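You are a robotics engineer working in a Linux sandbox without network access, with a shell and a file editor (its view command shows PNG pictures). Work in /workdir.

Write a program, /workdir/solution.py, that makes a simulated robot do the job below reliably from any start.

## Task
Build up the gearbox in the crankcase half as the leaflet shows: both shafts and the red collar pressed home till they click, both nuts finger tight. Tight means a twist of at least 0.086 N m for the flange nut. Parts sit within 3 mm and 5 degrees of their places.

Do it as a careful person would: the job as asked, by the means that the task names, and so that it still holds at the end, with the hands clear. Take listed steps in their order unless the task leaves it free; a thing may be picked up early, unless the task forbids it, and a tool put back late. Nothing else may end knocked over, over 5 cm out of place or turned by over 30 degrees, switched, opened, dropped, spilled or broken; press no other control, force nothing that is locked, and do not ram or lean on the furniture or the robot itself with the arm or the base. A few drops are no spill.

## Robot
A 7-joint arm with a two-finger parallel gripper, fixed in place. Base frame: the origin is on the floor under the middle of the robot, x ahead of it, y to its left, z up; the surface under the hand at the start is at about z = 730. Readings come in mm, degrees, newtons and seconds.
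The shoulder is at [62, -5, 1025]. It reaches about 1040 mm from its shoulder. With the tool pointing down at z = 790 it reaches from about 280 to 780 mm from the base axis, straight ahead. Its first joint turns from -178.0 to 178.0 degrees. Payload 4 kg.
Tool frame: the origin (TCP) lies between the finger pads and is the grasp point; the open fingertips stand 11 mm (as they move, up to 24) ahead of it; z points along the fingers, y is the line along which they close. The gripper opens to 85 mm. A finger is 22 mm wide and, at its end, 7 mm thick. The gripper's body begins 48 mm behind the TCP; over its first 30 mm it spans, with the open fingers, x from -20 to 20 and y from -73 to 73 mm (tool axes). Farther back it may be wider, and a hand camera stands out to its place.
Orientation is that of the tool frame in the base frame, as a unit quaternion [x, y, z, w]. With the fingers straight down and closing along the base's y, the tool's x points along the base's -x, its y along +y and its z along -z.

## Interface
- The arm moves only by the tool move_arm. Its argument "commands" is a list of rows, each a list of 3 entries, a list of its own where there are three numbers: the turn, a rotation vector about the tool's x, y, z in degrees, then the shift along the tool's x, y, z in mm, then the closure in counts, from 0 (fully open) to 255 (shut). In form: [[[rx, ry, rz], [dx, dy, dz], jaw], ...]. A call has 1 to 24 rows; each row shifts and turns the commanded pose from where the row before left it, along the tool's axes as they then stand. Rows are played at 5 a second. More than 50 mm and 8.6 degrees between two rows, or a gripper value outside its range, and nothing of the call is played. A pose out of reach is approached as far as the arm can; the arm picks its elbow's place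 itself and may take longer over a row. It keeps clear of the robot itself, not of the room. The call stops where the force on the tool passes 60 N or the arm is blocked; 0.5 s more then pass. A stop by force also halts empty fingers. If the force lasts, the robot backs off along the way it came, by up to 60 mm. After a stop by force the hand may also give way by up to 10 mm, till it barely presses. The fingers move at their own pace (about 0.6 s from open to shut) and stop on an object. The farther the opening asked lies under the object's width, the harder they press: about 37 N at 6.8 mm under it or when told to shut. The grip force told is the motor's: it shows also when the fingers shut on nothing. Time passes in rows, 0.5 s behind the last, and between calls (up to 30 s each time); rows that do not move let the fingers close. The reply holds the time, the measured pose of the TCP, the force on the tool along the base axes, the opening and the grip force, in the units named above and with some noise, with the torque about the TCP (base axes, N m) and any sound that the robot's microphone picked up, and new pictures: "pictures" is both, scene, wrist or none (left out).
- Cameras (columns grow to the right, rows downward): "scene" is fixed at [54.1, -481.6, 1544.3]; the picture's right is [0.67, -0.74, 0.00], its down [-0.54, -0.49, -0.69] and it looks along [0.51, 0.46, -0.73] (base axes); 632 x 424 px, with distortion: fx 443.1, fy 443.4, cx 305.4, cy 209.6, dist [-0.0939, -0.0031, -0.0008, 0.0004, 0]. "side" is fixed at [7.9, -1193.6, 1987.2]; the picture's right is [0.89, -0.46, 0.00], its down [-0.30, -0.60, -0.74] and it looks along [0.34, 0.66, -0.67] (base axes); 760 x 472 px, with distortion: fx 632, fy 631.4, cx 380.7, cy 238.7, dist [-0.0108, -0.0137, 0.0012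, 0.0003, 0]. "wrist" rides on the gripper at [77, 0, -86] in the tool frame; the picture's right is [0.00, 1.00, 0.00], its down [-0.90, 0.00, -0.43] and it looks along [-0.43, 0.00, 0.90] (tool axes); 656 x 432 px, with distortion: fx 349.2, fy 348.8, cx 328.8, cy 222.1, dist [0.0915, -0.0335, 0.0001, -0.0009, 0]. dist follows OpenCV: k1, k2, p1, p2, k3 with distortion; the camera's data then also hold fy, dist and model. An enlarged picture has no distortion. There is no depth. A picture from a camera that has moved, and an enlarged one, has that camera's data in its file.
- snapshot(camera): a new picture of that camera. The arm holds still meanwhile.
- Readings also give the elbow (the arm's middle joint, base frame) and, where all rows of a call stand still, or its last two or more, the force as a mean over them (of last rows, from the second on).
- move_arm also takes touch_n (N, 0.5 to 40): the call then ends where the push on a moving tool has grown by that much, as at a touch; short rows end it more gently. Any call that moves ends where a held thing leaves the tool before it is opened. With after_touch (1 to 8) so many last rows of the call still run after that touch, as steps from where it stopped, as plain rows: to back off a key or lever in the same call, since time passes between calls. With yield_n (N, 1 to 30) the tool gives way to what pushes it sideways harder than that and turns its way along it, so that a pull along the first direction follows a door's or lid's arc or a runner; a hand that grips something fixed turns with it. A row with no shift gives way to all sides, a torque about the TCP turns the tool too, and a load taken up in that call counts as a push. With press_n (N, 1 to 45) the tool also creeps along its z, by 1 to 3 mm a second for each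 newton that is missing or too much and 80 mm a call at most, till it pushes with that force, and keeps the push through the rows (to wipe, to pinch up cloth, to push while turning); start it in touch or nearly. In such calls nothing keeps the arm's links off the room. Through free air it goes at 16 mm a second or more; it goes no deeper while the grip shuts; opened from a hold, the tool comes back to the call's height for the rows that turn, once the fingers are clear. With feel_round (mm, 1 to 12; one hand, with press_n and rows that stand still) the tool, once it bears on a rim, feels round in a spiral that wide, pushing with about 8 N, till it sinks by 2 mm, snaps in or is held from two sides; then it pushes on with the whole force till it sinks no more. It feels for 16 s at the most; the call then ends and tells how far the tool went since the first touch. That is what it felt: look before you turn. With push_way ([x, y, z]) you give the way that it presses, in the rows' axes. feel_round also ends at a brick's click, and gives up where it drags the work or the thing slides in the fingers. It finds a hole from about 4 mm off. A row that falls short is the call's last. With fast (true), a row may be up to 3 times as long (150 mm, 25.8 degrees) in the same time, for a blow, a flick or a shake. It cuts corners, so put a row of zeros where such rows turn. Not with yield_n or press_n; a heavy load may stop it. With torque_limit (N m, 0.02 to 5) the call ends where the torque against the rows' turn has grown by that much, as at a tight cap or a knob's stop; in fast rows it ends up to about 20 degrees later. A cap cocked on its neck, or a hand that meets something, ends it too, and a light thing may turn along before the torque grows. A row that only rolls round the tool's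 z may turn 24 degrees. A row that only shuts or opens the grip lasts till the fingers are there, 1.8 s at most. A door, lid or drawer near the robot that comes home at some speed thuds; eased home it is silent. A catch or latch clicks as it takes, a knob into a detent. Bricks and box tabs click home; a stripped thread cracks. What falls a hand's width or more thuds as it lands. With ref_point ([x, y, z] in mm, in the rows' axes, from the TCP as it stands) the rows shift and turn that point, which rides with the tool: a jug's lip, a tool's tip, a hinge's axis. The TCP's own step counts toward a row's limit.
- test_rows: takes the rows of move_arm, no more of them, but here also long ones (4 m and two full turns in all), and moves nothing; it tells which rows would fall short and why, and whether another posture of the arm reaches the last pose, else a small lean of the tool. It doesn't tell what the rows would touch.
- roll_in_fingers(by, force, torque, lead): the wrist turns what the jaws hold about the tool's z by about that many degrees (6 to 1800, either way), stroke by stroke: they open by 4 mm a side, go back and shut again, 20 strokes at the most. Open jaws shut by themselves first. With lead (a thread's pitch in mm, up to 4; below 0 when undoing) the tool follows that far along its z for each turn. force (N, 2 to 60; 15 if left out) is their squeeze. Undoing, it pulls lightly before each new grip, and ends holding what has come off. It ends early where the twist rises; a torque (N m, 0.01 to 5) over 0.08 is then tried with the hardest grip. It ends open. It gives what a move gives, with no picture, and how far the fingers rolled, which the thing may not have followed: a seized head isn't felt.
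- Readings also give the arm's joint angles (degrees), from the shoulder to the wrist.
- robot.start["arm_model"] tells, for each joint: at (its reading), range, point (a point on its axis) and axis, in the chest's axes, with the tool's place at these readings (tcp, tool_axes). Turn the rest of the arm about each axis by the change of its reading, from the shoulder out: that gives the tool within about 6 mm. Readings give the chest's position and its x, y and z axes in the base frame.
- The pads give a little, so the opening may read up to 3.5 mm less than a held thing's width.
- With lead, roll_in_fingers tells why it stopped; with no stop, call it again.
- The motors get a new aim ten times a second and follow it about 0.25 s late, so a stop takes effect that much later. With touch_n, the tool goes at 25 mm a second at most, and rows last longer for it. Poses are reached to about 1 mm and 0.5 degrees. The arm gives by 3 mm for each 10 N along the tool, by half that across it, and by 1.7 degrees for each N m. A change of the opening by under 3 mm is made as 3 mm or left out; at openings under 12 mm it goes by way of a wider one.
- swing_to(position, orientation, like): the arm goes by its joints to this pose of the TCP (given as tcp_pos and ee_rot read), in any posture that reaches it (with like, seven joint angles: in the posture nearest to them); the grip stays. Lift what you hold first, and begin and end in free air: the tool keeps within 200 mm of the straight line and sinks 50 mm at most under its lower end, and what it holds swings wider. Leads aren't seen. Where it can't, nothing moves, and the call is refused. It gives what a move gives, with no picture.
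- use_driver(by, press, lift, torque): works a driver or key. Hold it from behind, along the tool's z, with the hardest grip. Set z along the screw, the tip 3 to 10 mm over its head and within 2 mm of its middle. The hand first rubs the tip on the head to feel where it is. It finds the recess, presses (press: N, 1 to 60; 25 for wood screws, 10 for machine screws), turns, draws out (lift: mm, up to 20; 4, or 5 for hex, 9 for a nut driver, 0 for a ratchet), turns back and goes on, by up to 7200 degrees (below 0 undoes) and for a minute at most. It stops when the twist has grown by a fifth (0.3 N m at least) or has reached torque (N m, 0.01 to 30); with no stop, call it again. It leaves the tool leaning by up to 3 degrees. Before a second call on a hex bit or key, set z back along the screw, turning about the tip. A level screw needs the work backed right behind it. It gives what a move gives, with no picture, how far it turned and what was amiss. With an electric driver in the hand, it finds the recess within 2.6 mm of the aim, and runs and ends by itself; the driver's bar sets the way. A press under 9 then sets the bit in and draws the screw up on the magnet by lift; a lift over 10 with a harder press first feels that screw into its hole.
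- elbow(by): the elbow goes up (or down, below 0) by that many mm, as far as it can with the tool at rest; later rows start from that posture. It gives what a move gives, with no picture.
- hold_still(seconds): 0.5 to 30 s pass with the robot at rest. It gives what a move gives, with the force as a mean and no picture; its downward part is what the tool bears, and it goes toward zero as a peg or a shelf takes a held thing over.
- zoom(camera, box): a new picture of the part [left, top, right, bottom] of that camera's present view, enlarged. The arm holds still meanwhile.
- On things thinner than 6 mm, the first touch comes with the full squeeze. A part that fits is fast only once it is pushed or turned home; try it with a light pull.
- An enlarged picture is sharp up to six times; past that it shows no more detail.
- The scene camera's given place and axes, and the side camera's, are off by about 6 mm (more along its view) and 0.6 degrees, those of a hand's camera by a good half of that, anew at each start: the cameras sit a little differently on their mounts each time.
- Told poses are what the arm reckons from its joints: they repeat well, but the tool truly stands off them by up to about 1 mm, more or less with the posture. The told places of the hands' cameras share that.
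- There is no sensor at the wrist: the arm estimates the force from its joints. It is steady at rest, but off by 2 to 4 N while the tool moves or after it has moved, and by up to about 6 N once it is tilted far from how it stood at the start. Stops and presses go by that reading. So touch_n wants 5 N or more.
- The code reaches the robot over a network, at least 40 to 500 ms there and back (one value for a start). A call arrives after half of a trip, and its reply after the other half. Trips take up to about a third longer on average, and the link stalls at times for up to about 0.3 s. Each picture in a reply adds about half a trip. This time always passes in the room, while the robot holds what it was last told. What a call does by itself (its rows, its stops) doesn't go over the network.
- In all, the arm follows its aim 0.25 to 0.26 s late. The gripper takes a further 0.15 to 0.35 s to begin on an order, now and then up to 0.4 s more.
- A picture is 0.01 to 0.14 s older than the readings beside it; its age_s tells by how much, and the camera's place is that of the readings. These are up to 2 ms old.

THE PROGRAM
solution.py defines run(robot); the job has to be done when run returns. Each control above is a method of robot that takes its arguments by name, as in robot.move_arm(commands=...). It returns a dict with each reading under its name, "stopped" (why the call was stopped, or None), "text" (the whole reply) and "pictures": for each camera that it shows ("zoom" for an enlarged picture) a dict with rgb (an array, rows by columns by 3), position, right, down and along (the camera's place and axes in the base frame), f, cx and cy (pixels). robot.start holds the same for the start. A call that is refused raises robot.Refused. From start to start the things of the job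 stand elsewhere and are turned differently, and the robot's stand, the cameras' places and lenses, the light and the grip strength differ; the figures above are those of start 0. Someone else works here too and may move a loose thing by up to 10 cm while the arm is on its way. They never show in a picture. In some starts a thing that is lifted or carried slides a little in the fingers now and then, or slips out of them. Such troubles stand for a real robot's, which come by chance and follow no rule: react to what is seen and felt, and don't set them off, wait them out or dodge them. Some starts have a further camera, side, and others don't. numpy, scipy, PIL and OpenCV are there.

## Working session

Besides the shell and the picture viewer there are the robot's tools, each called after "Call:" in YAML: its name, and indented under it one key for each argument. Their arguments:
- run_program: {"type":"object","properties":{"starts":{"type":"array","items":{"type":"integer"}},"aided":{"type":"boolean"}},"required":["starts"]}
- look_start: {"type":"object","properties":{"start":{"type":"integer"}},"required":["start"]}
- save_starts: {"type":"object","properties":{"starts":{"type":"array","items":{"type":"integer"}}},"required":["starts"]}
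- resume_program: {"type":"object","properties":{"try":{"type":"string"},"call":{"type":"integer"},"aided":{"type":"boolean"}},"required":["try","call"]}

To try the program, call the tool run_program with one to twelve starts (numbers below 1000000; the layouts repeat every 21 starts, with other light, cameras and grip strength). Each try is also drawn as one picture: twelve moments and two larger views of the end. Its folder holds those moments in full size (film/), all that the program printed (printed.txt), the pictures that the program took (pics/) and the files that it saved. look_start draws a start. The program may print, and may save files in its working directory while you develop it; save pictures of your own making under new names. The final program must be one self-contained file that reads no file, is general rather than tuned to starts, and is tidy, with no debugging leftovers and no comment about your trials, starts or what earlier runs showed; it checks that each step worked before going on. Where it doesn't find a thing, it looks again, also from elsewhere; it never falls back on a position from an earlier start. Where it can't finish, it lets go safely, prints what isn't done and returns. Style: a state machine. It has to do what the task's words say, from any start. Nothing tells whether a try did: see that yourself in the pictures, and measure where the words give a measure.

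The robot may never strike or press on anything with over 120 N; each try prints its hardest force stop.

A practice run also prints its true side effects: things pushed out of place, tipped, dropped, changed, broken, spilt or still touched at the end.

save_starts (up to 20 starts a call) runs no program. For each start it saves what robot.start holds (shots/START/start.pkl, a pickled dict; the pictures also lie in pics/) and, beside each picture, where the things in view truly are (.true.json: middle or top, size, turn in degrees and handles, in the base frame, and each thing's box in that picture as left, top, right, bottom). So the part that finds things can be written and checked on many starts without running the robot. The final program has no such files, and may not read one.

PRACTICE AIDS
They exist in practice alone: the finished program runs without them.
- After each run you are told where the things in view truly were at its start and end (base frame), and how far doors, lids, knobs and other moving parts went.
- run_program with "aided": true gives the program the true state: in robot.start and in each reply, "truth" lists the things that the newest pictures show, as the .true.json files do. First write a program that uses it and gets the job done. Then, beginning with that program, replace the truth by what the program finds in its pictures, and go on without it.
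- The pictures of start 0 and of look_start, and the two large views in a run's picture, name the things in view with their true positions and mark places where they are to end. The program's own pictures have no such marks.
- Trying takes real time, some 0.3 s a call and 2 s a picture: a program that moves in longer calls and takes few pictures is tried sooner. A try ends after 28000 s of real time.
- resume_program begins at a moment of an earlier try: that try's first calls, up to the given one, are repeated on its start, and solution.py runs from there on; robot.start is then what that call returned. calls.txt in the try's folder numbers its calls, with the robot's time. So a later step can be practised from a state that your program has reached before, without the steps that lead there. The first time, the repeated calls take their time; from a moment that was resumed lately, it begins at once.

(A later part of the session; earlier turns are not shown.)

```bash
cd /workdir && cat src/f_bench.py src/g_plan.py src/h_find.py
```

```text
# ---------------------------------------------------------------- the table

CELL = 2.0
CORNER = np.array([100.0, -800.0])
CELLS = (500, 800)
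MARGINS = {10: 0.0, 6: 0.7, 2: 2.5}     # room to the sides of the hand, and what making do with it costs


def cells_of(points):
    index = np.rint((points[..., :2] - CORNER) / CELL).astype(int)
    return np.clip(index[..., 0], 0, CELLS[0] - 1), np.clip(index[..., 1], 0, CELLS[1] - 1)


def widened(image, by):
    size = 2 * int(by / CELL) + 1
    return cv2.dilate(image.astype(np.float32), cv2.getStructuringElement(cv2.MORPH_ELLIPSE, (size, size)))


def inwards(mask):
    """How far each cell lies inside a mask."""
    return CELL * cv2.distanceTransform(mask.astype(np.uint8), cv2.DIST_L2, 5)


def heights_of(things):
    """The height map of shapes at their poses."""
    heights = np.zeros(CELLS, np.float32)
    for shape, pose in things:
        points = carry(pose, shape.body)
        np.maximum.at(heights, cells_of(points), points[:, 2] - TABLE)
    return ndimage.grey_closing(heights, 2)


def table_shade_in(views):
    """The colour that most of the table's middle has."""
    places = at_height(square_grid(230, 6) + [560, 50], TABLE)
    found = np.vstack([shades(sample(view.rgb, *view.project(places))[0])[view.shows(places)] for view in views])
    shade = np.median(found, axis=0)
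    for _ in range(3):
        distances = np.linalg.norm(found[:, :2] - shade[:2], axis=1)
        shade = np.median(found[distances <= max(0.06, np.quantile(distances, 0.2))], axis=0)
    return shade


class Bench:
    """Tells which cells of the table are taken. What has not been seen counts as taken."""

    def __init__(self):
        self.places = at_height(np.indices(CELLS).reshape(2, -1).T * CELL + CORNER, TABLE)
        self.taken = np.ones(CELLS, bool)

    def update(self, views):
        free, seen = np.zeros((2, *CELLS))
        for view in views:
            shown = view.shows(self.places).reshape(CELLS)
            u, v = (values.reshape(CELLS) for values in view.project(self.places))
            free += shown & (sample(view.match("table"), u, v) > 0.5)
            seen += shown
        blobs, _ = ndimage.label(np.where(seen > 0, free < 0.45 * seen, self.taken))
        self.taken = (blobs > 0) & (np.bincount(blobs.ravel())[blobs] > 10)

    def without(self, shape, pose):
        return self.taken & (widened(heights_of([(shape, pose)]) > 0, 5) == 0)

    def occupied(self, deepest, step):
        """The places on a grid that lie on a thing, and no deeper than given inside its outline."""
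        near = (widened(self.taken, 8) > 0) & (inwards(self.taken) < deepest)
        grid = np.zeros(CELLS, bool)
        grid[::int(step / CELL), ::int(step / CELL)] = True
        places = self.places[(near & grid).ravel()]
        return places[(places[:, 0] > 240) & (np.linalg.norm(places - SHOULDER, axis=1) < 1060)]

    def free_spot(self, radius, near):
        """A place within easy reach with free table round it."""
        room = np.minimum(inwards(~self.taken).ravel(), radius + 50)
        reach = np.linalg.norm((self.places - SHOULDER)[:, :2], axis=1)
        return self.places[np.argmax(room - abs(reach - np.clip(reach, 380, 620))
                                     - 0.02 * np.linalg.norm(self.places - near, axis=1))]


class Relief:
    """How high things stand: known ones by their shapes, small ones as low, broad ones as rising inwards."""

    def __init__(self, taken, things):
        known = heights_of(things)
        unknown = taken & (widened(known > 0, 10) == 0)
        broad = widened(inwards(unknown) > 34, 34) > 0
        heights = np.where(known > 0, known, 13 * taken + np.minimum(2 * inwards(broad), 47))
        self.ground = known + TABLE
        self.levels = {margin: widened(heights, margin) + TABLE + 1.5 for margin in MARGINS}

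    def rises(self, poses, points):
        """For each margin, how far the points have to rise from each pose to be clear."""
        points = carry(poses, points)
        cells = cells_of(points)
        return {margin: np.maximum((level[cells] - points[..., 2]).max(axis=1), 0)
                for margin, level in self.levels.items()}

    def rested(self, shape, poses):
        """Poses that differ only in place, let down onto the known things; those that would topple are left out."""
        points = carry(poses, thinned(shape.body, 250))
        cells = cells_of(points)
        rises = (self.ground[cells] - points[..., 2]).max(axis=1)
        borne = self.levels[2][cells] + 1.5 > points[..., 2] + rises[:, None]
        sides = (points[0] - carry(poses[0], shape.centre))[:, :2] @ Circle(1).trace(1)[1].T > -3
        return raised(poses, rises)[(borne @ sides).all(axis=1)]


# ---------------------------------------------------------------- grasps

PLAY = 9.0      # how much wider than a part the fingers open
RAKE_WIDTH = 60


def upside_down(shape, pose):
    return pose @ pose_of(2 * shape.centre, turn(x=180))


def effort(hands):
    """What it costs to have the hand at each pose: little in the middle of the arm's range, endless beyond."""
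    strains = strain(hands)
    return np.where((strains < 1) & (hands[:, 2, 2] < -0.45), 3 * ramp(strains, 0.8, 1) + strains / 4, np.inf)


@lru_cache
def grasps_on(part):
    """Hand poses in a part's frame, with the pads' lowest corner at the foot of its hold, and their costs."""
    spins, rolls = ((0, 180), (-5, -2.5, 0, 2.5, 5)) if part is BRIDGE else (range(0, 360, 15), (0,))
    tip = fingertip(part.width)
    hands, costs = [], []
    for spin, roll, pitch in product(spins, rolls, (0, 7, 14, 21, 28, 36, 45, 55, -10, -20, -32, -45, -58)):
        axes = turn(z=spin) @ turn(x=roll) @ hand_axes(0, pitch)
        corner = np.array([-np.sign(pitch) * PAD, 0, tip])
        for share in (0, 0.4, 0.7) if pitch else (0,):
            place = -axes @ (corner * [share, 1, 1])
            hands.append(pose_of([*place[:2], part.hold[0] - (axes @ corner)[2]], axes))
            costs.append((pitch / 25) ** 2 + (roll / 4) ** 2 + 0.5 * (pitch < 0))
    return np.array(hands), np.array(costs)


def contact(part, in_hands):
    """Along what length both pads bear on the part at each of its poses in the hand."""
    low, high = part.hold
    x, _, z = np.moveaxis(carry(in_hands, np.outer(np.linspace(low, high, 30), UP)), -1, 0)
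    depth = fingertip(part.width) - z - part.width / 2 * abs(in_hands[:, 1, 2:3])
    return (high - low) * np.mean(ramp(abs(x), PAD, PAD - 4) * ramp(depth, 0, 0.5) * (depth < 36), axis=1)


def plan_grasps(part, pose, relief):
    """Pairs of a hand pose and the part's pose that hold it firmly and clear all else, the best first."""
    points = hand_points(round(part.width + PLAY)) + UP * (fingertip(part.width) - fingertip(part.width + PLAY))
    full = min(part.hold[1] - part.hold[0] - 2, 22)
    found = []
    for way in (pose, upside_down(part.shape, pose)):
        hands, costs = grasps_on(part)
        hands = way @ hands
        costs = costs + effort(hands) + (np.degrees(np.arccos(np.clip(-hands[:, 2, 2], -1, 1))) / 30) ** 2
        usable = np.isfinite(costs) & (abs(hands[:, 2, 1]) < 0.4)
        hands, best = hands[usable], {}
        for margin, rises in relief.rises(hands, points).items():
            clear = raised(hands, rises)
            lengths = contact(part, np.linalg.inv(clear) @ way)
            totals = costs[usable] + MARGINS[margin] + 6 * ramp(lengths, full, 0)
            for index in np.flatnonzero(lengths > 0.35 * full):
                if index not in best or totals[index] < best[index][0]:
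                    best[index] = totals[index], clear[index], way if part.reversible else pose
        found += best.values()
    return [entry[1:] for entry in sorted(found, key=lambda entry: entry[0])]


def squared_up(part, in_hand):
    """A part's pose in the hand once the pads have shut on it."""
    axes = in_hand[:3, :3]
    across = axes[1] * [part is not BRIDGE, 1, 0]
    axes = turn_between(axes @ across, [0, 1, 0]) @ axes
    if part is not BRIDGE:
        axes = axes @ turn(z=heading(across) - 90)
    middle = UP * np.mean(part.hold)
    return pose_of(carry(in_hand, middle)[0] * [1, 0, 1] - axes @ middle, axes)


def plan_release(part, in_hand, targets, relief, slack, camera, focus):
    """Of the poses that the part may end in, the one that suits the hand best, and how far above it to let go.

    The camera should face the focus. Gives None if the hand has no room within the slack over any of them.
    """
    hands = targets @ np.linalg.inv(in_hand)
    sights = hands[:, :3, :3] @ turn(y=-SIGHT_ANGLE)[:, 2]
    aside = np.linalg.norm((carry(hands, camera)[:, 0] + 180 * sights - focus)[:, :2], axis=1)
    costs = effort(hands) + effort(raised(hands, 60)) + aside / 80
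    usable = np.flatnonzero(np.isfinite(costs))
    options = [(costs[index] + MARGINS[margin] + rise / 10, index, rise)
               for margin, rises in relief.rises(hands[usable], hand_points(round(part.width + PLAY))).items()
               for index, rise in zip(usable, rises) if rise <= slack]
    if not options:
        return None
    _, index, rise = min(options)
    return targets[index], rise


def plan_rake(part, pose, others):
    """The start and end of a stroke that draws a part over free table to where it can be taken, or None."""
    middle, points = carry(pose, part.shape.centre)[0], hand_points(RAKE_WIDTH)
    body = thinned(part.shape.body, 1500)
    own = Relief(np.zeros(CELLS, bool), [(part.shape, pose)])
    strokes = []
    for angle, length in product(range(-60, 61, 15), (35, 60, 85, 110)):
        bearing = azimuth(middle) + angle
        outward = turn(z=bearing)[:, 0]
        swing = wrapped(bearing + 90 - heading(pose[:3, 0]), 180) * (part is BRIDGE)    # it squares up to the fingers
        swept = np.array([pose_of(pose[:3, 3] - outward * (length - 10) * share, turn(z=swing * share) @ pose[:3, :3])
                          for share in np.linspace(0.2, 1, 7)])
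        cost = (others.rises(raised(swept, 3), body)[2].max() / 3 + abs(swing) / 20
                + 4 * (not plan_grasps(part, swept[-1], others)) + length * (0.4 - np.cos(np.radians(angle))) / 40)
        for pitch in range(15, 60, 10):
            hand = pose_of(middle, hand_axes(bearing, pitch))
            hand[2, 3] += TABLE + 2.5 - carry(hand, points)[:, 2].min()
            behind = np.array([shifted(hand, outward * way) for way in range(0, 150, 3)])
            start = behind[np.argmin(own.rises(behind, points)[6])]
            hands = np.array([shifted(start, -outward * way) for way in np.linspace(0, length, 12)])
            strokes.append((cost + effort(hands).max() + others.rises(hands, points)[2].max() + pitch / 60,
                            start, hands[-1]))
    cost, start, end = min(strokes, key=lambda stroke: stroke[0])
    return (start, end) if cost < 16 else None


# ---------------------------------------------------------------- finding things

def spun(step, end=360):
    return np.array([pose_of(axes=turn(z=spin)) for spin in range(0, end, step)])


def views_of(shape, pose, views, most=2):
    """The views that show a thing from most nearly above."""
    middle = carry(pose, shape.centre)
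    showing = [view for view in views if view.shows(middle)[0]]
    return sorted(showing, key=lambda view: angle_between(view.eye - middle[0], UP))[:most]


def slack_on_table(pose, shift, spin):
    """The spread, along a thing's own axes, of sliding and spinning on the table."""
    upright = abs(pose[2, :3]) > 0.7
    return [*(shift * ~upright), *(spin * upright)]


def ranked(shape, poses, views, spin=5):
    """Fits a shape roughly at each pose; the best match first."""
    matches = [fit(shape, pose, seen, slack_on_table(pose, 2, spin), (1,))
               for pose in poses if (seen := views_of(shape, pose, views))]
    matches.sort(key=lambda match: -match.score)
    return [match for index, match in enumerate(matches)
            if all(np.linalg.norm(match.pose[:3, 3] - better.pose[:3, 3]) > 4 for better in matches[:index])]


def shown(places, views):
    return places[np.any([view.shows(places) for view in views], axis=0)]


def on_the_table(shape, axes):
    """The pose with these axes in which a shape touches the table at the origin's height."""
    return pose_of(-UP * (shape.body @ axes[2]).min(), axes)


@lru_cache
def rests_of(part):
    """The ways in which a part lies still on the table: upright, on its side, upside down."""
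    shape, rests = part.shape, [np.eye(4)]
    if shape.height > 0.7 * shape.radius:
        sides = [on_the_table(shape, turn(y=tilt)) for tilt in np.arange(75, 105, 0.25)]
        rests.append(min(sides, key=lambda pose: carry(pose, shape.centre)[0, 2]))
    if part is NUT:
        rests.append(upside_down(shape, np.eye(4)))
    return rests


def blocks_in(views, bench):
    places = shown(bench.occupied(34, 4), views)
    return ranked(BLOCK, search(BLOCK, laid(BLOCK, spun(12, 180), places), views, 2), views)


def sightings(part, views, bench, anyhow):
    """Where the views may show a part: as it is laid out, or also lying any other way on the table."""
    shape = part.shape
    places = shown(bench.occupied(shape.radius + 4, 4 if part is BRIDGE else 2), views)
    poses = [block.pose @ socket for block in blocks_in(views, bench) for socket in SOCKETS] if part in SHAFTS else []
    for rest in rests_of(part)[:3 if anyhow else part not in SHAFTS]:
        spins = spun(10 if part is BRIDGE or abs(rest[2, 2]) < 0.5 else 360)
        poses += search(shape, laid(shape, spins @ rest, places), views, 4)
    return [match for match in ranked(shape, poses, views) if match.colours > 0.3]


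def attitudes(part):
    """Poses in which a part may lean: its axis in all directions, and the bridge at all spins too."""
    step, steepest = (20, 40) if part is BRIDGE else (12, 90 if part.reversible else 180)
    return [on_the_table(part.shape, turn(z=bearing) @ turn(y=tilt) @ spin[:3, :3])
            for tilt in np.linspace(0, steepest, round(steepest / step) + 1)
            for bearing in np.linspace(0, 360, int(360 / step * np.sin(np.radians(tilt))) + 1, endpoint=False)
            for spin in spun(12 if part is BRIDGE else 360)]


def strays(part, views, places, relief):
    """Where the views may show a part that lies on or against other things."""
    shape = part.shape
    batches = (relief.rested(shape, poses) for poses in laid(shape, attitudes(part), places))
    matches = [fit(shape, pose, views, [2, 2, 2, 6, 6, 6], (1.3, 0.6))
               for pose in search(shape, batches, views, 12, on_table=False)]
    return sorted(matches, key=lambda match: -match.edges * match.colours)


def identified(part, pose, views, spread, least_free):
    """The part's exact pose if close-ups show it there, and not one that looks like it."""
    def closely(shape, pose):
        return fit(shape, pose, views, [*spread[:5], 20 if shape is NUT.shape else spread[5]], (1, 0.4, 0.15))

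    match = closely(part.shape, pose)
    if part is BRIDGE:
        match = max(match, closely(part.shape, match.pose @ spun(180)[1]), key=lambda match: match.score)
    rivals = [rival for group in LOOKALIKES if part in group for rival in group if rival is not part]
    if match.edges < 0.8 or match.colours < 0.5 or match.free < least_free:
        return None
    return match.pose if all(closely(rival.shape, pose).score < match.score for rival in rivals) else None


def in_the_fingers(part, pose, view):
    """A held part where a close-up shows it: near the pose expected, unless it has plainly slid."""
    spin, pivot = 20 if part is NUT else 1, UP * np.mean(part.hold)
    kept = fit(part.shape, pose, [view], [1.2, 0.7, 1.2, 0, 0.6, spin], (0.7, 0.3, 0.15), pivot)
    slid = fit(part.shape, pose, [view], [3.5, 1, 3.5, 0, 4, spin], (1.3, 0.6), pivot)
    slid = fit(part.shape, slid.pose, [view], [1.5, 0.3, 1.5, 0, 2, spin / 4], (0.4, 0.15), pivot)
    return slid if slid.edges > kept.edges + 0.06 else kept


def level_of(step, case, view):
    """The height at which a view shows a step's part on its pin, or None."""
    levels = step.seat + np.arange(-4, 16, 0.25)
    shape = step.part.shape
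    poses = case @ np.array([step.pose(level) for level in levels])
    aspect = view.aspect(shape, case @ step.pose(step.seat + 3))
    edges = view.edge_score(aspect, poses, 0.35 * view.pixels_per_mm(poses[0, :3, 3]))
    colours = view.colour_score(aspect, poses)
    best = np.argmax(edges + colours)
    return levels[best] if edges[best] > 0.6 and colours[best] > 0.35 else None


def calibration(shape, views, poses, mount_error):
    """The camera's mount error and the shape's one pose on the table, from its pose as each view has it."""
    told = [view.pose @ np.linalg.inv(mount_error) for view in views]
    points = [view.aspect(shape, pose, 60).edges[:, :3] for view, pose in zip(views, poses)]

    def unpacked(x):
        return pose_of(x[:3], turn(*x[3:6])), pose_of([*x[6:8], TABLE], turn(z=x[8]))

    def misfit(x):
        error, true = unpacked(x)
        misses = [0.02 * x[:3], 0.2 * x[3:6]]
        for view, pose, camera, some in zip(views, poses, told, points):
            seen, meant = carry(np.linalg.inv(view.pose) @ pose, some), carry(np.linalg.inv(camera @ error) @ true, some)
            misses.append((meant[:, :2] * seen[:, 2:] / meant[:, 2:] - seen[:, :2]).ravel())
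        return np.concatenate(misses)

    result = least_squares(misfit, [0] * 6 + [*poses[0][:2, 3], heading(poses[0][:3, 0])], loss="soft_l1", f_scale=0.3)
    return *unpacked(result.x), np.sqrt(np.mean(result.fun ** 2))
```

```bash
cd /workdir && cat src/i_job.py
```

```text
# ---------------------------------------------------------------- the job

SURVEYS = ([(450, 160), (450, -190), (620, -190), (620, 160), (790, 160), (790, -190)],
           [(410, -210), (410, 250), (550, 250), (550, -210), (690, -210), (690, 250), (830, 250), (830, -150)])
CALIBRATION_LOOKS = (330, 90, 0), (230, 90, -8), (230, 0, 22), (230, -90, -8), (330, -90, 0)
RUMMAGE_LOOKS = (0, 11), (90, -8), (-90, -8)
NUT_TORQUE = 0.18       # N m
MOST_VISITS = 8         # of one state within one step


class State(Enum):
    START = auto()
    SURVEY = auto()
    FIND_CASE = auto()
    CALIBRATE = auto()
    FIND = auto()
    RUMMAGE = auto()
    PICK = auto()
    RAKE = auto()
    CARRY = auto()
    THREAD = auto()
    SET_DOWN = auto()
    CHECK = auto()
    MESH = auto()
    PRESS = auto()
    TIGHTEN = auto()
    NEXT = auto()
    UNBLOCK = auto()
    FINISH = auto()
    DONE = auto()


class Job:
    """Each state is a method of the same name, which gives the next state."""

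    def __init__(self, robot):
        self.robot = robot
        self.arm = Arm(robot)
        self.bench = Bench()
        self.steps = leaflet()      # those still to do
        self.built = CASE           # the case with what is in it
        self.case = None            # its pose
        self.rough_case = None      # its match and its shape in the survey
        self.pictures = []          # of the last survey
        self.views = []
        self.begin_step()

    def begin_step(self):
        self.visits = Counter()
        self.found = None           # the part's pose where it lies
        self.hint = None            # a place to look for it first
        self.around = []            # tall things near it
        self.in_hand = None         # its pose in the tool frame
        self.misses = 0             # how often it has not gone onto its pin in this hold
        self.let_go = False         # it has left the fingers, and may be on its pin
        self.level = None           # the height at which it sits on its pin
        self.driven = False         # it has been pressed or screwed home

    @property
    def step(self):
        return self.steps[0]

    @property
    def part(self):
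        return self.step.part

    def run(self):
        state = State.START
        while state is not State.DONE:
            self.visits[state] += 1
            if self.visits[state] > MOST_VISITS:
                state = State.FINISH
            try:
                state = getattr(self, state.name.lower())()
            except Slipped:
                print(f"The {self.part.name} slipped from the fingers.")
                self.let_go, self.hint, self.misses = True, None, 0
                state = State.CHECK
            except (Blocked, self.robot.Refused):
                state = State.UNBLOCK

    def resume(self):
        if self.case is None:
            return State.SURVEY
        if self.arm.load is not None:
            return State.CARRY
        return State.CHECK if self.let_go else State.FIND

    # ------------------------------------------------------------ looking

    def start(self):
        self.arm.unwind()
        return State.SURVEY

    def survey(self):
        arm = self.arm
        if arm.load is None:
            arm.open(WIDE_OPEN)
        self.pictures, views = [], []
        for x, y in SURVEYS[1 - self.visits[State.SURVEY] % 2]:
            place = np.array([x, y, TABLE])
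            arm.look(place, 430, -azimuth(place), SIGHT_ANGLE)
            for box in HALVES:
                self.pictures.append(arm.picture(box))
                views.append(arm.past_the_fingers(self.pictures[-1]))
        arm.table_shade = table_shade_in(views)
        for view in views:
            view.table_shade = arm.table_shade
        self.bench.update(views)
        self.views = views
        return State.FIND_CASE

    def assemblies(self):
        """What the case may look like now."""
        return [self.built.joined(self.part.shape, self.step.x, self.step.seat)] * self.let_go + [self.built]

    def find_case(self):
        if self.case is not None and any(match.edges > 0.7 for shape in self.assemblies()
                                         for match in ranked(shape, [self.case], self.views, 1)):
            return self.resume()
        places = self.bench.occupied(120, 4)
        places = places[np.linalg.norm(places - [600, 0, TABLE], axis=1) < 330]
        matches = [(match, shape) for shape in self.assemblies()
                   for match in ranked(shape, search(shape, laid(shape, spun(10), places), self.views, 3), self.views)]
        self.case = None
        if not matches:
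            return State.SURVEY
        self.rough_case = max(matches, key=lambda entry: entry[0].score)
        return State.CALIBRATE

    def calibrate(self):
        """Looks at the case from several sides to learn how the camera sits, and which way round the case is."""
        arm, (rough, shape) = self.arm, self.rough_case
        middle = rough.pose[:3, 3] + 26 * UP
        poses, pictures, views = [], [], []
        for look in CALIBRATION_LOOKS:
            arm.look(middle, *look)
            poses.append(arm.pose)
            pictures.append(arm.close_up(middle, 55))
            views.append(arm.past_the_fingers(pictures[-1]))
        first = [fit(shape, rough.pose, [view], [5, 5, 0, 0, 0, 2], (2, 1)).pose for view in views]
        ways = ([fit(shape, pose @ way, [view], [0.8, 0.8, 4, 0.4, 0.4, 0.5]) for pose, view in zip(first, views)]
                for way in spun(180))
        matches = max(ways, key=lambda matches: sum(match.score for match in matches))
        if min(match.edges for match in matches) < 0.6:
            return State.SURVEY
        error, case, misfit = calibration(shape, views, [match.pose for match in matches], arm.mount_error)
        if misfit > 1:
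            return State.SURVEY
        shift = arm.frame_shift
        arm.align_frames(poses, pictures)
        arm.mount_error, self.case = error, shifted(case, arm.frame_shift - shift)
        self.views = [arm.view(picture) for picture in self.pictures]
        self.bench.update(self.views)
        return self.resume()

    def sight_case(self):
        """Measures the case anew from where the hand is. Tells whether it is still there."""
        view = self.arm.past_the_fingers(self.arm.picture(OVERVIEW))
        match = max((fit(shape, self.case, [view], [3, 3, 0, 0, 0, 1], (1.5, 0.7, 0.3)) for shape in self.assemblies()),
                    key=lambda match: match.edges)
        if match.edges > 0.65:
            self.case = match.pose
        return match.edges > 0.65

    def find(self):
        anyhow = self.visits[State.FIND] > 1
        places = [match.pose[:3, 3] for match in sightings(self.part, self.views, self.bench, anyhow)[:3]]
        for place in places if self.hint is None else [self.hint, *places]:
            self.found = self.inspect(place, anyhow)
            if self.found is not None:
                self.hint = self.found[:3, 3]
                return State.PICK
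        self.hint = None
        return State.RUMMAGE if self.visits[State.SURVEY] else State.SURVEY

    def inspect(self, place, anyhow):
        """Looks at the table round a place. Gives the part's pose if it is there."""
        arm, part = self.arm, self.part
        arm.open(WIDE_OPEN)
        arm.look(place, 350)
        overview = arm.view(arm.picture(OVERVIEW))
        before = self.bench.taken
        self.bench.update([overview])
        for match in sightings(part, [overview], self.bench, anyhow)[:2]:
            in_block = part in SHAFTS and match.pose[2, 2] > 0.9
            pose = identified(part, match.pose, [self.close_view(match.pose)], slack_on_table(match.pose, 2, 2),
                              least_free=0 if in_block else 0.55)
            if pose is not None:
                self.around = self.tall_things([overview], pose)
                self.bench.taken = before
                overview.hide(part.shape.body, pose)
                self.bench.update([overview])
                return pose
        return None

    def close_view(self, pose):
        shape = self.part.shape
        radius = np.hypot(shape.radius, shape.height / 2) + 8
        return self.arm.past_the_fingers(self.arm.close_up(carry(pose, shape.centre)[0], radius))

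    def rummage(self):
        """Looks from several sides for a part that has fallen into the case, or on or against another thing."""
        arm, part = self.arm, self.part
        spots = [(self.case[:3, 3], 120 + part.shape.radius)]
        spots += [(match.pose[:3, 3], 36) for match in sightings(part, self.views, self.bench, True)[:2]]
        arm.open(WIDE_OPEN)
        for spot, half in spots:
            views = []
            for look in RUMMAGE_LOOKS:
                arm.look(spot * [1, 1, 0] + (TABLE + 20) * UP, 250 + half, *look)
                views.append(arm.past_the_fingers(arm.picture(OVERVIEW)))
            self.around = [(BLOCK, block.pose) for block in blocks_in(views, self.bench)[:1] if block.colours > 0.6]
            places = at_height(square_grid(half, 6 if part is BRIDGE else 3) + spot[:2], TABLE)
            places = places[widened(self.bench.taken, 10)[cells_of(places)] > 0]
            matches = [match for match in strays(part, views, places, self.relief(self.around)) if self.is_loose(match.pose)]
            for match in matches[:2]:
                views = []
                for look in RUMMAGE_LOOKS:
                    arm.look(carry(match.pose, part.shape.centre)[0], 230 + part.shape.radius, *look)
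                    views.append(self.close_view(match.pose))
                self.found = identified(part, match.pose, views, [1, 1, 1, 3, 3, 3], least_free=0)
                if self.found is not None and self.is_loose(self.found):
                    return State.PICK
        return State.SURVEY

    def is_loose(self, pose):
        """Whether the part can lie at a pose, which it cannot where the table or the gearbox is."""
        points = carry(np.linalg.inv(self.case) @ pose, thinned(self.part.shape.body, 400))
        inside = np.max([solid.depth(points) for solid in self.built.solids], axis=0) > -0.5
        return inside.mean() < 0.35 and points[:, 2].min() > -3

    def tall_things(self, views, but):
        """The block and the shafts and tubes that stand about, except the one at a pose."""
        things = [(BLOCK, block.pose) for block in blocks_in(views, self.bench)[:1] if block.colours > 0.6]
        if self.part is DARK_SHAFT:
            things += [(BRIGHT_SHAFT.shape, pose @ socket) for _, pose in things for socket in SOCKETS]
        if any(step.part is TUBE for step in self.steps):
            things += [(TUBE.shape, match.pose) for match in sightings(TUBE, views, self.bench, False) if match.score > 2.2]
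        return [(shape, pose) for shape, pose in things
                if shape is BLOCK or np.linalg.norm(pose[:3, 3] - but[:3, 3]) > self.part.shape.radius]

    # ------------------------------------------------------------ fetching

    def relief(self, things=(), without=False):
        """How high things stand on the table, with or without the part that was found."""
        taken = self.bench.without(self.part.shape, self.found) if without else self.bench.taken
        return Relief(taken, [(self.built, self.case), *things])

    def plan_seat(self, in_hand, relief):
        step = self.step
        targets = self.case @ step.pose(step.seat) @ spun(360 if self.part is BRIDGE else 15)
        slack = max(step.mouth - step.seat - 1.5 * self.part.shape.height, step.travel + 2)
        return plan_release(self.part, in_hand, targets, relief, slack, self.arm.mount[:3, 3], self.case[:3, 3])

    def plan_set_down(self, in_hand, relief, spot, rest):
        targets = pose_of(spot, turn(z=azimuth(spot) + 90)) @ spun(30) @ rest
        return plan_release(self.part, in_hand, targets, relief, 2, self.arm.mount[:3, 3], spot)

    def free_spot(self):
        shape = self.part.shape
        return self.bench.free_spot(max(shape.radius, shape.height / 2), self.arm.pose[:3, 3])

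    def choose_grasp(self, relief):
        """The best grasp that serves to fit the part; else one that serves to lay it down better."""
        part, spot = self.part, self.free_spot()
        grasps = [(hand, pose, squared_up(part, np.linalg.inv(hand) @ pose))
                  for hand, pose in plan_grasps(part, self.found, relief)]
        choices = chain((grasp for grasp in grasps if self.plan_seat(grasp[2], relief)),
                        (grasp for rest in rests_of(part)[:2] for grasp in grasps
                         if self.plan_set_down(grasp[2], relief, spot, rest)))
        return next(choices, None)

    def pick(self):
        arm, part = self.arm, self.part
        grasp = self.choose_grasp(self.relief(self.around, without=True))
        if grasp is None:
            return State.RAKE
        hand, pose, _ = grasp
        arm.open(part.width + PLAY)
        arm.travel(hand)
        top = carry(pose, part.shape.body)[:, 2].max()
        arm.approach(hand, top + 4 - carry(hand, hand_points(round(arm.width)))[:, 2].min(), 1)
        arm.line(hand, 3, touch_n=9)
        if arm.off(hand) > 3:
            return State.FIND
        arm.shut()
        if not part.width - 6 < arm.width < part.width + 4:
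            arm.open(part.width + PLAY)
            return State.FIND
        self.bench.taken = self.bench.without(part.shape, self.found)
        self.hold(squared_up(part, np.linalg.inv(arm.pose) @ pose))
        return State.CARRY

    def hold(self, in_hand):
        self.in_hand = in_hand
        self.arm.load, self.arm.held_width = carry(in_hand, thinned(self.part.shape.body, 600)), self.arm.width

    def rake(self):
        """Draws a part that is too far out to be taken towards the base, with the open fingers behind it."""
        arm = self.arm
        stroke = plan_rake(self.part, self.found, self.relief(self.around, without=True))
        if stroke is None:
            return State.SURVEY
        start, end = stroke
        arm.open(RAKE_WIDTH)
        arm.travel(start)
        arm.approach(start, 20, 1)
        arm.line(start, 3, touch_n=8)
        if arm.off(start) < 3:
            arm.line(end, 4, touch_n=14)
            self.hint = self.found[:3, 3] + (arm.pose - start)[:3, 3] * [1, 1, 0]
            arm.line(shifted(arm.pose, 8 * unit((start - end)[:3, 3])), 4)
        return State.FIND

    def measure_hold(self):
        """Measures how the part sits in the fingers."""
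        arm, shape = self.arm, self.part.shape
        pose = arm.pose @ self.in_hand
        view = arm.view(arm.close_up(carry(pose, shape.centre)[0], 0.6 * max(shape.radius, shape.height / 2) + 18))
        match = in_the_fingers(self.part, pose, view)
        if match.edges > 0.7 and match.colours > 0.4:
            self.hold(np.linalg.inv(arm.pose) @ match.pose)

    def carry(self):
        """Brings the part over its place, and measures both there."""
        arm = self.arm
        plan = self.plan_seat(self.in_hand, self.relief())
        if plan is None or self.misses > 2:
            return State.SET_DOWN
        if self.misses:     # the part shows more plainly against the bare table
            arm.look(self.free_spot(), 200)
            self.measure_hold()
        arm.travel(plan[0] @ np.linalg.inv(self.in_hand))
        if not self.sight_case() and self.visits[State.CARRY] == 1:
            return State.SURVEY
        self.measure_hold()
        return State.THREAD

    def set_down(self):
        arm, relief, spot = self.arm, self.relief(), self.free_spot()
        plan = next(filter(None, (self.plan_set_down(self.in_hand, relief, spot, rest)
                                  for rest in rests_of(self.part))), None)
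        if plan is None:
            raise Blocked
        hand = plan[0] @ np.linalg.inv(self.in_hand)
        arm.travel(hand)
        arm.approach(hand, 10, 1.5)
        arm.line(shifted(hand, -4 * UP), 1.5, touch_n=6)
        arm.open(self.part.width + PLAY)
        self.hint, self.misses = spot, 0
        return State.FIND

    # ------------------------------------------------------------ fitting

    def thread(self):
        arm, step = self.arm, self.step
        plan = self.plan_seat(self.in_hand, self.relief())
        if plan is None:
            return State.SET_DOWN
        target, rise = plan
        # Keep the spin that the hand has now, unless the part has only one.
        if self.part is not BRIDGE:
            now = (arm.pose @ self.in_hand)[:3, :3]
            target = pose_of(target[:3, 3], turn_between(now[:, 2], UP) @ now)

        def hand_at(height):
            return shifted(target, UP * (height - step.seat)) @ np.linalg.inv(self.in_hand)

        def height():
            return (arm.pose @ self.in_hand)[2, 3] - TABLE

        arm.clicked = False
        self.misses += 1
        entered, low = step.mouth - 3.5, step.seat + max(rise, step.travel)
        arm.approach(hand_at(step.mouth), 4, 0.6)
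        arm.line(hand_at(step.mouth - 5), 1.5, touch_n=6)
        if height() > entered:
            arm.push(8, rows=3, feel_round=3)
        if height() > entered:
            return State.CARRY
        for _ in range(2):
            if height() > low + 1:
                down = low - 2 * (rise < 2) - height()
                arm.line(shifted(arm.pose, UP * down), 2.5, touch_n=6)
        self.misses = 0
        self.driven = arm.clicked
        self.let_go = True
        arm.open(self.part.width + PLAY)
        return State.CHECK

    def bearing_to_case(self, place, angle):
        """The bearing nearest to zero at which the hand at a place makes an angle with the case."""
        return wrapped(heading(self.case[:3, 0]) + angle - azimuth(place), 180)

    def check(self):
        arm, step = self.arm, self.step
        shape = self.part.shape
        middle = carry(self.case @ step.pose(step.seat + 4), UP * 0.7 * shape.height)[0]
        arm.rise()
        arm.open(WIDE_OPEN)
        arm.look(middle, 200, self.bearing_to_case(middle, 90), -15)
        if not self.sight_case() and self.visits[State.CHECK] == 1:
            return State.SURVEY
        self.level = level_of(step, self.case, arm.view(arm.close_up(middle, min(shape.radius, 40) + shape.height / 4 + 12)))
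        if self.level is None:
            self.let_go = False
            return State.SURVEY
        if self.level < step.seat + 4 and (self.driven or not step.travel):
            return State.NEXT
        if self.part in MATES:
            return State.MESH
        return State.TIGHTEN if self.part is NUT else State.PRESS

    def fingertips_at(self, x, height, width):
        """The upright hand pose with the fingertips at a height in the case, closing across it."""
        place = (self.case @ [x, 0, height + fingertip(width), 1])[:3]
        return pose_of(place, hand_axes(azimuth(place) + self.bearing_to_case(place, 0)))

    def mesh(self):
        """Rocks the bright gear of the pair, so that the dark one's teeth drop between its own."""
        arm, mate = self.arm, MATES[self.part]
        hand = self.fingertips_at(BRIGHT, self.step.seat + 4, mate.width)
        arm.open(mate.width + PLAY)
        arm.travel(hand)
        arm.approach(hand, 20, 0.6)
        arm.line(hand, 2, touch_n=8)
        if arm.off(hand) < 2:
            arm.shut()
            arm.play([hand @ pose_of(axes=turn(z=13 * swing)) for swing in np.sin(np.linspace(0, 4 * np.pi, 24))])
            arm.open(mate.width + PLAY)
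        return State.CHECK

    def press(self):
        """Presses on the part's top, astride its pin, till it clicks or has sunk to its seat."""
        arm, step, part = self.arm, self.step, self.part
        width = part.bore + 1.3 if part.bore else 0
        hand = self.fingertips_at(step.x, self.level + part.shape.height, width)
        arm.open(width)
        arm.travel(hand)
        arm.clicked = False
        arm.approach(hand, 5, 0.6)
        arm.line(shifted(hand, UP * (step.seat - self.level - 4)), 1.5, touch_n=6)
        for force in (15, 25, 35, 45) if step.travel else (12,):
            arm.push(force)
            if arm.clicked:
                break
        self.driven = arm.clicked or self.visits[State.PRESS] > 1
        return State.CHECK

    def tighten(self):
        arm = self.arm
        place = self.fingertips_at(self.step.x, self.level + NUT.hold[0], NUT.width)[:3, 3]
        hand = pose_of(place, hand_axes(azimuth(place)))
        arm.open(NUT.width + PLAY)
        arm.travel(hand)
        arm.approach(hand, 12, 0.6)
        arm.line(hand, 2, touch_n=8)
        if arm.off(hand) > 2:
            return State.CHECK
        arm.settle(hand, 0.6)
        stops = 0
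        for _ in range(7):
            reply = arm.read(self.robot.roll_in_fingers(by=1800, force=15, torque=NUT_TORQUE, lead=1.25))
            stops = stops + 1 if "torque asked for" in str(reply["stopped"]) else 0
            self.driven = stops == 2
            if self.driven or arm.pose[2, 3] < hand[2, 3] - (self.level - self.step.seat) - 3:
                break
        return State.CHECK

    def next(self):
        step = self.steps.pop(0)
        self.built = self.built.joined(step.part.shape, step.x, step.seat)
        self.begin_step()
        return State.FIND if self.steps else State.FINISH

    # ------------------------------------------------------------ trouble and the end

    def unblock(self):
        self.arm.unwind()
        return self.resume()

    def finish(self):
        arm = self.arm
        try:
            if arm.load is not None:
                self.set_down()
            arm.unwind()
        except (Slipped, Blocked, self.robot.Refused):
            print("The arm could not draw back as planned.")
        if self.steps:
            print("Not done:", ", ".join(step.part.name for step in self.steps))
        return State.DONE


def run(robot):
    Job(robot).run()
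```

```bash
cd /workdir && ls runs | tail -12; for s in 2 4 6; do echo "=== $s"; python3 sm.py 016_start$s | cut -c1-1500; done
```

```text
015_start1
015_start10
015_start12
015_start3
015_start5
015_start7
016_start11
016_start2
016_start4
016_start6
016_start7
016_start9
=== 2
dark..; dark..2.25 1.75; brig..2.25 1.5; red ..0.75; red ..1.0; yellow ringed bright gear t312: FIND@161 PICK@164 DROP yellow ringed bright gear <thud> CHECK@173 level=None SURVEY@177 FIND_CASE@195 FIND@195 RUMMAGE@207 PICK@242 CARRY@247 THREAD@251 CHECK@257 level=0.25 NEXT@262
yellow ringed dark gear t523: FIND@262 PICK@265 <thud> [272 stopped in row 10: the held thin] CHECK@272 level=None SURVEY@276 FIND_CASE@294 FIND@294 PICK@297 CARRY@302 THREAD@306 CHECK@312 level=0.0 NEXT@317
green ringed bright gear t627: FIND@317 PICK@320 DROP green ringed bright gear CHECK@329 level=None SURVEY@333 FIND_CASE@351 FIND@351 RUMMAGE@354 PICK@375 RAKE@375 SURVEY@375 FIND_CASE@399 FIND@399 RUMMAGE@406 SURVEY@469 FIND_CASE@487 FIND@487 RUMMAGE@490 SURVEY@532 FIND_CASE@556 FIND@556 RUMMAGE@559 SURVEY@601 FIND_CASE@619 FIND@619 RUMMAGE@622 PICK@636 RAKE@636 SURVEY@636 FIND_CASE@660 FIND@660 RUMMAGE@668 SURVEY@731 FIND_CASE@749 FIND@749 RUMMAGE@751 SURVEY@793 FIND_CASE@817 FINISH@817

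=== 4
dark..; dark..1.75 1.0; bright shaft t100: FIND@66 PICK@69 CARRY@74 [75 stopped in row 6: the held thing] CHECK@75 level=None SURVEY@79 FIND_CASE@97 FIND@97 PICK@100 CARRY@105 THREAD@109 CHECK@115 level=1.5 PRESS@120 <snap> CHECK@129 level=1.25 NEXT@135
red ringed bright gear t205: FIND@135 PICK@138 FIND@145 PICK@150 CARRY@155 THREAD@159 CHECK@169 level=0.25 NEXT@174
red ..0.5; yellow ringed bright gear t319: FIND@196 PICK@199 DROP yellow ringed bright gear <thud> CHECK@212 level=None SURVEY@216 FIND_CASE@234 FIND@234 PICK@237 CARRY@242 <thud> [243 stopped in row 8: the held thing] CHECK@243 level=None SURVEY@247 FIND_CASE@271 FIND@271 PICK@274 CARRY@279 THREAD@283 CHECK@291 level=0.5 NEXT@296
yellow ringed dark gear t458: FIND@296 PICK@299 DROP yellow ringed dark gear <thud> CHECK@308 level=None SURVEY@312 FIND_CASE@330 FIND@330 RUMMAGE@334 PICK@355 RAKE@355 SURVEY@355 FIND_CASE@379 FIND@379 RUMMAGE@387 SURVEY@450 FIND_CASE@468 FIND@468 RUMMAGE@472 PICK@507 RAKE@507 SURVEY@507 FIND_CASE@531 FIND@531 RUMMAGE@538 PICK@559 CARRY@565 [566 stopped in row 6: the held thing] CHECK@566 level=None SURVEY@571 FIND_CASE@589 FIND@589 RUMMAGE@593 PICK@607 RAKE@607 SURVEY@607 FIND_CASE@631 FIND@631 RUMMAGE@635 PICK@677 CARRY@682 THREAD@686 CHECK@694 level=0.0 NEXT@699
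green ringed bright gear t1176: FIND@699 PICK@702 [708 stopped in row 8: the held thing] CHECK@708 level=None SURVEY@713 FIND_CASE@731 FIND@731 PICK@734 CARRY@741 THREAD@745 CHECK@751 level=0.75 NEXT@756
green ringed dark gear t1261: FIND@756 PICK@759 CARRY@764 [765 stopped in row 8: the held thing] CHECK@765 level=None SURVEY@770 FIND_CASE@788 FIND@788 PICK@791 CARRY@796 THREAD@800 CHECK@807 level=7.75 MESH@812 CHECK@819 level=1.25 NEXT@824
blue ringed bright gear t1370: FIND@824 PICK@827 CARRY@832 [833 stopped in row 7: the held thing] CHECK@833 level=None SURVEY@838 FIND_CASE@856 FIND@856 PICK@859 CARRY@865 THREAD@869 CHECK@877 level=-0.25 NEXT@882
blue ringed dark gear t1454: FIND@882 PICK@885 DROP blue ringed dark gear CHECK@895 level=None SURVEY@899 FIND_CASE@917 FIND@917 RUMMAGE@925 SURVEY@967 FIND_CASE@991 FIND@991 RUMMAGE@1003 SURVEY@1066 FIND_CASE@1084 FIND@1084 RUMMAGE@1091 PICK@1126 RAKE@1126 SURVEY@1126 FIND_CASE@1150 FIND@1150 RUMMAGE@1162 SURVEY@1225 FIND_CASE@1243 FIND@1243 RUMMAGE@1252 PICK@1315 RAKE@1315 SURVEY@1315 FIND_CASE@1339 FIND@1339 RUMMAGE@1351 SURVEY@1414 FIND_CASE@1432 FIND@1432 RUMMAGE@1440 SURVEY@1482 FIND_CASE@1506 FINISH@1506

=== 6
dark..; dark..3.75 2.0; brig..3.25 1.5; red ..0.25; red ..0.0; yellow ringed bright gear t269: FIND@154 PICK@157 DROP yellow ringed bright gear CHECK@166 level=None SURVEY@170 FIND_CASE@188 FIND@188 RUMMAGE@200 PICK@235 CARRY@240 THREAD@244 CHECK@248 level=0.25 NEXT@253
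yellow ringed dark gear t452: FIND@253 PICK@256 <thud> [264 stopped in row 6: the held thing] CHECK@264 level=None SURVEY@268 FIND_CASE@286 FIND@286 PICK@289 CARRY@295 THREAD@299 CHECK@304 level=6.5 MESH@309 CHECK@317 level=1.0 NEXT@322
green ringed bright gear t572: FIND@322 PICK@325 [334 stopped in row 8: the held thing] CHECK@334 level=None SURVEY@338 FIND_CASE@356 FIND@356 PICK@359 CARRY@364 THREAD@368 CHECK@372 level=0.0 NEXT@377
gree..0.25; blue..0.25; blue ringed dark gear t752: FIND@429 PICK@432 DROP blue ringed dark gear CHECK@443 level=None SURVEY@447 FIND_CASE@465 FIND@465 RUMMAGE@467 SURVEY@488 FIND_CASE@512 FIND@512 RUMMAGE@524 SURVEY@587 FIND_CASE@605 FIND@605 RUMMAGE@607 SURVEY@628 FIND_CASE@652 FIND@652 RUMMAGE@664 SURVEY@727 FIND_CASE@745 FIND@745 RUMMAGE@748 PICK@762 RAKE@762 SURVEY@762 FIND_CASE@786 FIND@786 RUMMAGE@798 SURVEY@861 FIND_CASE@879 FIND@879 RUMMAGE@881 SURVEY@902 FIND_CASE@926 FINISH@926
```

```bash
cd /workdir && for s in 7 9 11; do echo "=== $s"; python3 sm.py 016_start$s | cut -c1-1500; done; cat dev_trace.py dev_log.py t14.py rl.py
```

```text
=== 7
dark..; dark..2.25 0.5; bright shaft t105: FIND@70 PICK@73 CARRY@78 THREAD@82 [83 stopped in row 10: the held thin] CHECK@83 level=2.0 PRESS@88 <snap> CHECK@98 level=1.25 NEXT@104
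red ringed bright gear t160: FIND@104 PICK@107 CARRY@112 THREAD@116 [120 stopped in row 3: it sank and be] CHECK@121 level=0.0 NEXT@126
red ..0.25; yellow ringed bright gear t245: FIND@149 PICK@152 DROP yellow ringed bright gear <thud> CHECK@161 level=None SURVEY@165 FIND_CASE@183 FIND@183 RUMMAGE@195 PICK@209 CARRY@214 THREAD@218 [225 stopped in row 3: it sank and be] CHECK@228 level=None SURVEY@233 FIND_CASE@257 FIND@257 RUMMAGE@260 SURVEY@302 FIND_CASE@320 FIND@320 RUMMAGE@328 SURVEY@391 FIND_CASE@415 FIND@415 RUMMAGE@418 SURVEY@460 FIND_CASE@478 FIND@478 RUMMAGE@481 SURVEY@523 FIND_CASE@547 FIND@547 RUMMAGE@551 SURVEY@593 FIND_CASE@611 FIND@611 RUMMAGE@614 SURVEY@656 FIND_CASE@680 FINISH@680

=== 9
dark..; dark..3.0 1.5; brig..2.0 1.5; red ringed bright gear t194: FIND@103 PICK@106 CARRY@111 [112 stopped in row 6: the held thing] CHECK@112 level=None SURVEY@117 FIND_CASE@135 FIND@135 PICK@142 CARRY@147 THREAD@151 CHECK@160 level=0.25 NEXT@165
red ringed dark gear t307: FIND@165 PICK@168 CARRY@173 THREAD@177 CHECK@185 level=6.25 MESH@191 CHECK@201 level=0.5 NEXT@206
yellow ringed bright gear t401: FIND@206 PICK@209 DROP yellow ringed bright gear CHECK@218 level=None SURVEY@222 FIND_CASE@240 FIND@240 RUMMAGE@252 PICK@287 CARRY@292 THREAD@296 CHECK@301 level=-0.25 NEXT@306
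yellow ringed dark gear t590: FIND@306 PICK@309 DROP yellow ringed dark gear CHECK@319 level=None SURVEY@323 FIND_CASE@341 FIND@341 RUMMAGE@344 PICK@358 CARRY@363 THREAD@368 CHECK@376 level=7.75 MESH@382 CHECK@389 level=0.75 NEXT@394
green ringed bright gear t782: FIND@394 PICK@397 DROP green ringed bright gear <thud> CHECK@407 level=None SURVEY@411 FIND_CASE@429 FIND@429 RUMMAGE@436 PICK@450 CARRY@458 THREAD@462 CHECK@467 level=None SURVEY@472 FIND_CASE@496 FIND@496 RUMMAGE@499 SURVEY@541 FIND_CASE@559 FIND@559 RUMMAGE@566 SURVEY@629 FIND_CASE@653 FIND@653 RUMMAGE@662 SURVEY@725 FIND_CASE@743 FIND@743 RUMMAGE@750 SURVEY@813 FIND_CASE@837 FIND@837 RUMMAGE@843 SURVEY@906 UNBLOCK@920 FIND@921 RUMMAGE@926 SURVEY@989 FIND_CASE@1014 FINISH@1014

=== 11
dark..; dark..3.25 1.0; brig..2.5 1.75; red ..1.5; red ..0.25; yellow ringed bright gear t255: FIND@149 PICK@152 DROP yellow ringed bright gear <thud> CHECK@162 level=None SURVEY@166 FIND_CASE@184 FIND@184 RUMMAGE@195 PICK@230 CARRY@236 THREAD@240 CHECK@247 level=1.0 NEXT@252
yellow ringed dark gear t437: FIND@252 PICK@255 DROP yellow ringed dark gear <thud> CHECK@264 level=None SURVEY@268 FIND_CASE@286 FIND@286 RUMMAGE@293 SURVEY@335 FIND_CASE@359 FIND@359 RUMMAGE@363 SURVEY@405 FIND_CASE@423 FIND@423 RUMMAGE@430 SURVEY@472 FIND_CASE@496 FIND@496 RUMMAGE@500 SURVEY@542 FIND_CASE@560 FIND@560 RUMMAGE@568 PICK@624 RAKE@624 SURVEY@624 FIND_CASE@648 FIND@648 RUMMAGE@654 SURVEY@717 FIND_CASE@735 FIND@735 RUMMAGE@742 SURVEY@805 FIND_CASE@829 FINISH@829

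import time
NOTES = []
def note(*a):
    try: n = len(REC.log) - 1; REC.notes.append((n, *a))
    except NameError: NOTES.append(a)
def shape_name(shape):
    for s in leaflet():
        if s.part.shape is shape: return s.part.name
    return 'block' if shape is BLOCK else 'case'
_fit = fit
def fit(shape, pose, views, spread, blurs=(0.5, 0.15), pivot=None):
    m = _fit(shape, pose, views, spread, blurs, pivot)
    if len(blurs) > 1: note('fit', shape_name(shape), float(m.edges), float(m.colours), pose, m.pose, float(m.free))
    return m
_level_of = level_of
def level_of(step, case, view):
    l = _level_of(step, case, view); note('level', step.part.name, None if l is None else l - step.seat); return l
def _wrap(name):
    f = getattr(Job, name)
    def g(self):
        note('state', name, self.part.name if self.steps else '', time.time()); return f(self)
    setattr(Job, name, g)
for _s in State:
    if _s is not State.DONE: _wrap(_s.name.lower())
import pickle, time, traceback
class Recorder:
    def __init__(self, robot):
        self.robot, self.Refused, self.start, self.log, self.notes = robot, robot.Refused, robot.start, [], []
        self.log.append(('start', {}, self.slim(robot.start)))
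    def slim(self, r):
        r = dict(r)
        if r.get('pictures'):
            r['pictures'] = {k: {a: b for a, b in p.items() if a != 'rgb'} for k, p in r['pictures'].items()}
        return r
    def __getattr__(self, name):
        def call(**kw):
            try:
                r = getattr(self.robot, name)(**kw)
            except self.Refused as e:
                self.log.append((name, kw, {'refused': str(e)})); raise
            self.log.append((name, kw, self.slim(r)))
            return r
        return call
    def save(self):
        pickle.dump(dict(log=self.log, notes=self.notes), open('log.pkl', 'wb'))
_run = run
def run(robot):
    global REC
    REC = Recorder(robot)
    try:
        _run(REC)
    except Exception:
        print('EXC', ' | '.join(l.strip() for l in traceback.format_exc().splitlines()[-7:] if '^' not in l)[:500])
    finally:
        REC.save()
from replay import *
import core
def job_at(run,upto):
    r=Replay(run,upto); j=core.Job(r)
    try: j.run()
    except End as e: print('end',e)
    return j,r
if __name__=='__main__':
    j,r=job_at(sys.argv[1],30)
    print(j.arm.mount_error, j.arm.frame_shift, j.case)
    ims=[v.rgb.copy() for v in j.views]
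    for part in (SMALL_SPACER,LARGE_SPACER,NUT,COLLAR,SEAL,SPROCKET,BRIDGE,TUBE):
        t=time.time(); ms=sightings(part,j.views,j.bench,False)
        print(part.name,'%.1fs'%(time.time()-t),[(m.pose[:2,3].round().tolist(),round(m.edges,2),round(m.colours,2)) for m in ms])
    order=[8,9,10,11,6,7,4,5,0,1,2,3]
    mont([ims[i] for i in order],4,'a',0.55)
    cv2.imwrite('my/b.png',255*j.bench.taken[::-1,::-1].astype(np.uint8))
"""dev: read logs of runs"""
from core import *
from dl import mont,und
import pickle,glob,json,time,sys
np.set_printoptions(suppress=True,linewidth=200,precision=2)
NAMES={'red ringed bright gear':'rb','red ringed dark gear':'rd'}
def getlog(run):
    d=pickle.load(open(f'runs/{run}/log.pkl','rb'))
    files=sorted(glob.glob(f'runs/{run}/pics/*_zoom.png')); z=[e for e in d['log'] if e[0]=='zoom' and 'refused' not in e[2]]
    for e,f in zip(z,files[len(files)-len(z):]): e[2]['pictures']['zoom']['file']=f
    return d
def zoom(e):
    p=dict(e[2]['pictures']['zoom']); p['rgb']=np.ascontiguousarray(cv2.imread(p['file'])[...,::-1]); return p
def rgb(run,i,cam='zoom'):
    return np.ascontiguousarray(cv2.imread(f'runs/{run}/pics/{i:03d}_{cam}.png')[...,::-1])
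def pic(run,i,cam='zoom',log=None):
    p=dict(log[i][2]['pictures'][cam]) if log else json.load(open(f'runs/{run}/pics/{i:03d}_{cam}.json'))
    p['rgb']=rgb(run,i,cam); return p
def plain(p,shade=None):
    return View(p['rgb'],np.array([[p['f'],0,p['cx']],[0,p['f'],p['cy']],[0,0,1]]),told_camera(p),shade)
def tcp(r): return pose_of(r['tcp_pos'],Rotation.from_quat(r['ee_rot']).as_matrix())
def draw(v,shape,pose,k=1,im=None,col=(0,255,255)):
    im=cv2.resize(v.rgb,None,fx=k,fy=k,interpolation=cv2.INTER_CUBIC) if im is None else im; s=v.aspect(shape,pose,1500)
    for u,w in zip(*v.project(s.edges[:,:3],pose)): cv2.circle(im,(int((u+.5)*k*4-2),int((w+.5)*k*4-2)),3,col,-1,cv2.LINE_AA,2)
    return im
```

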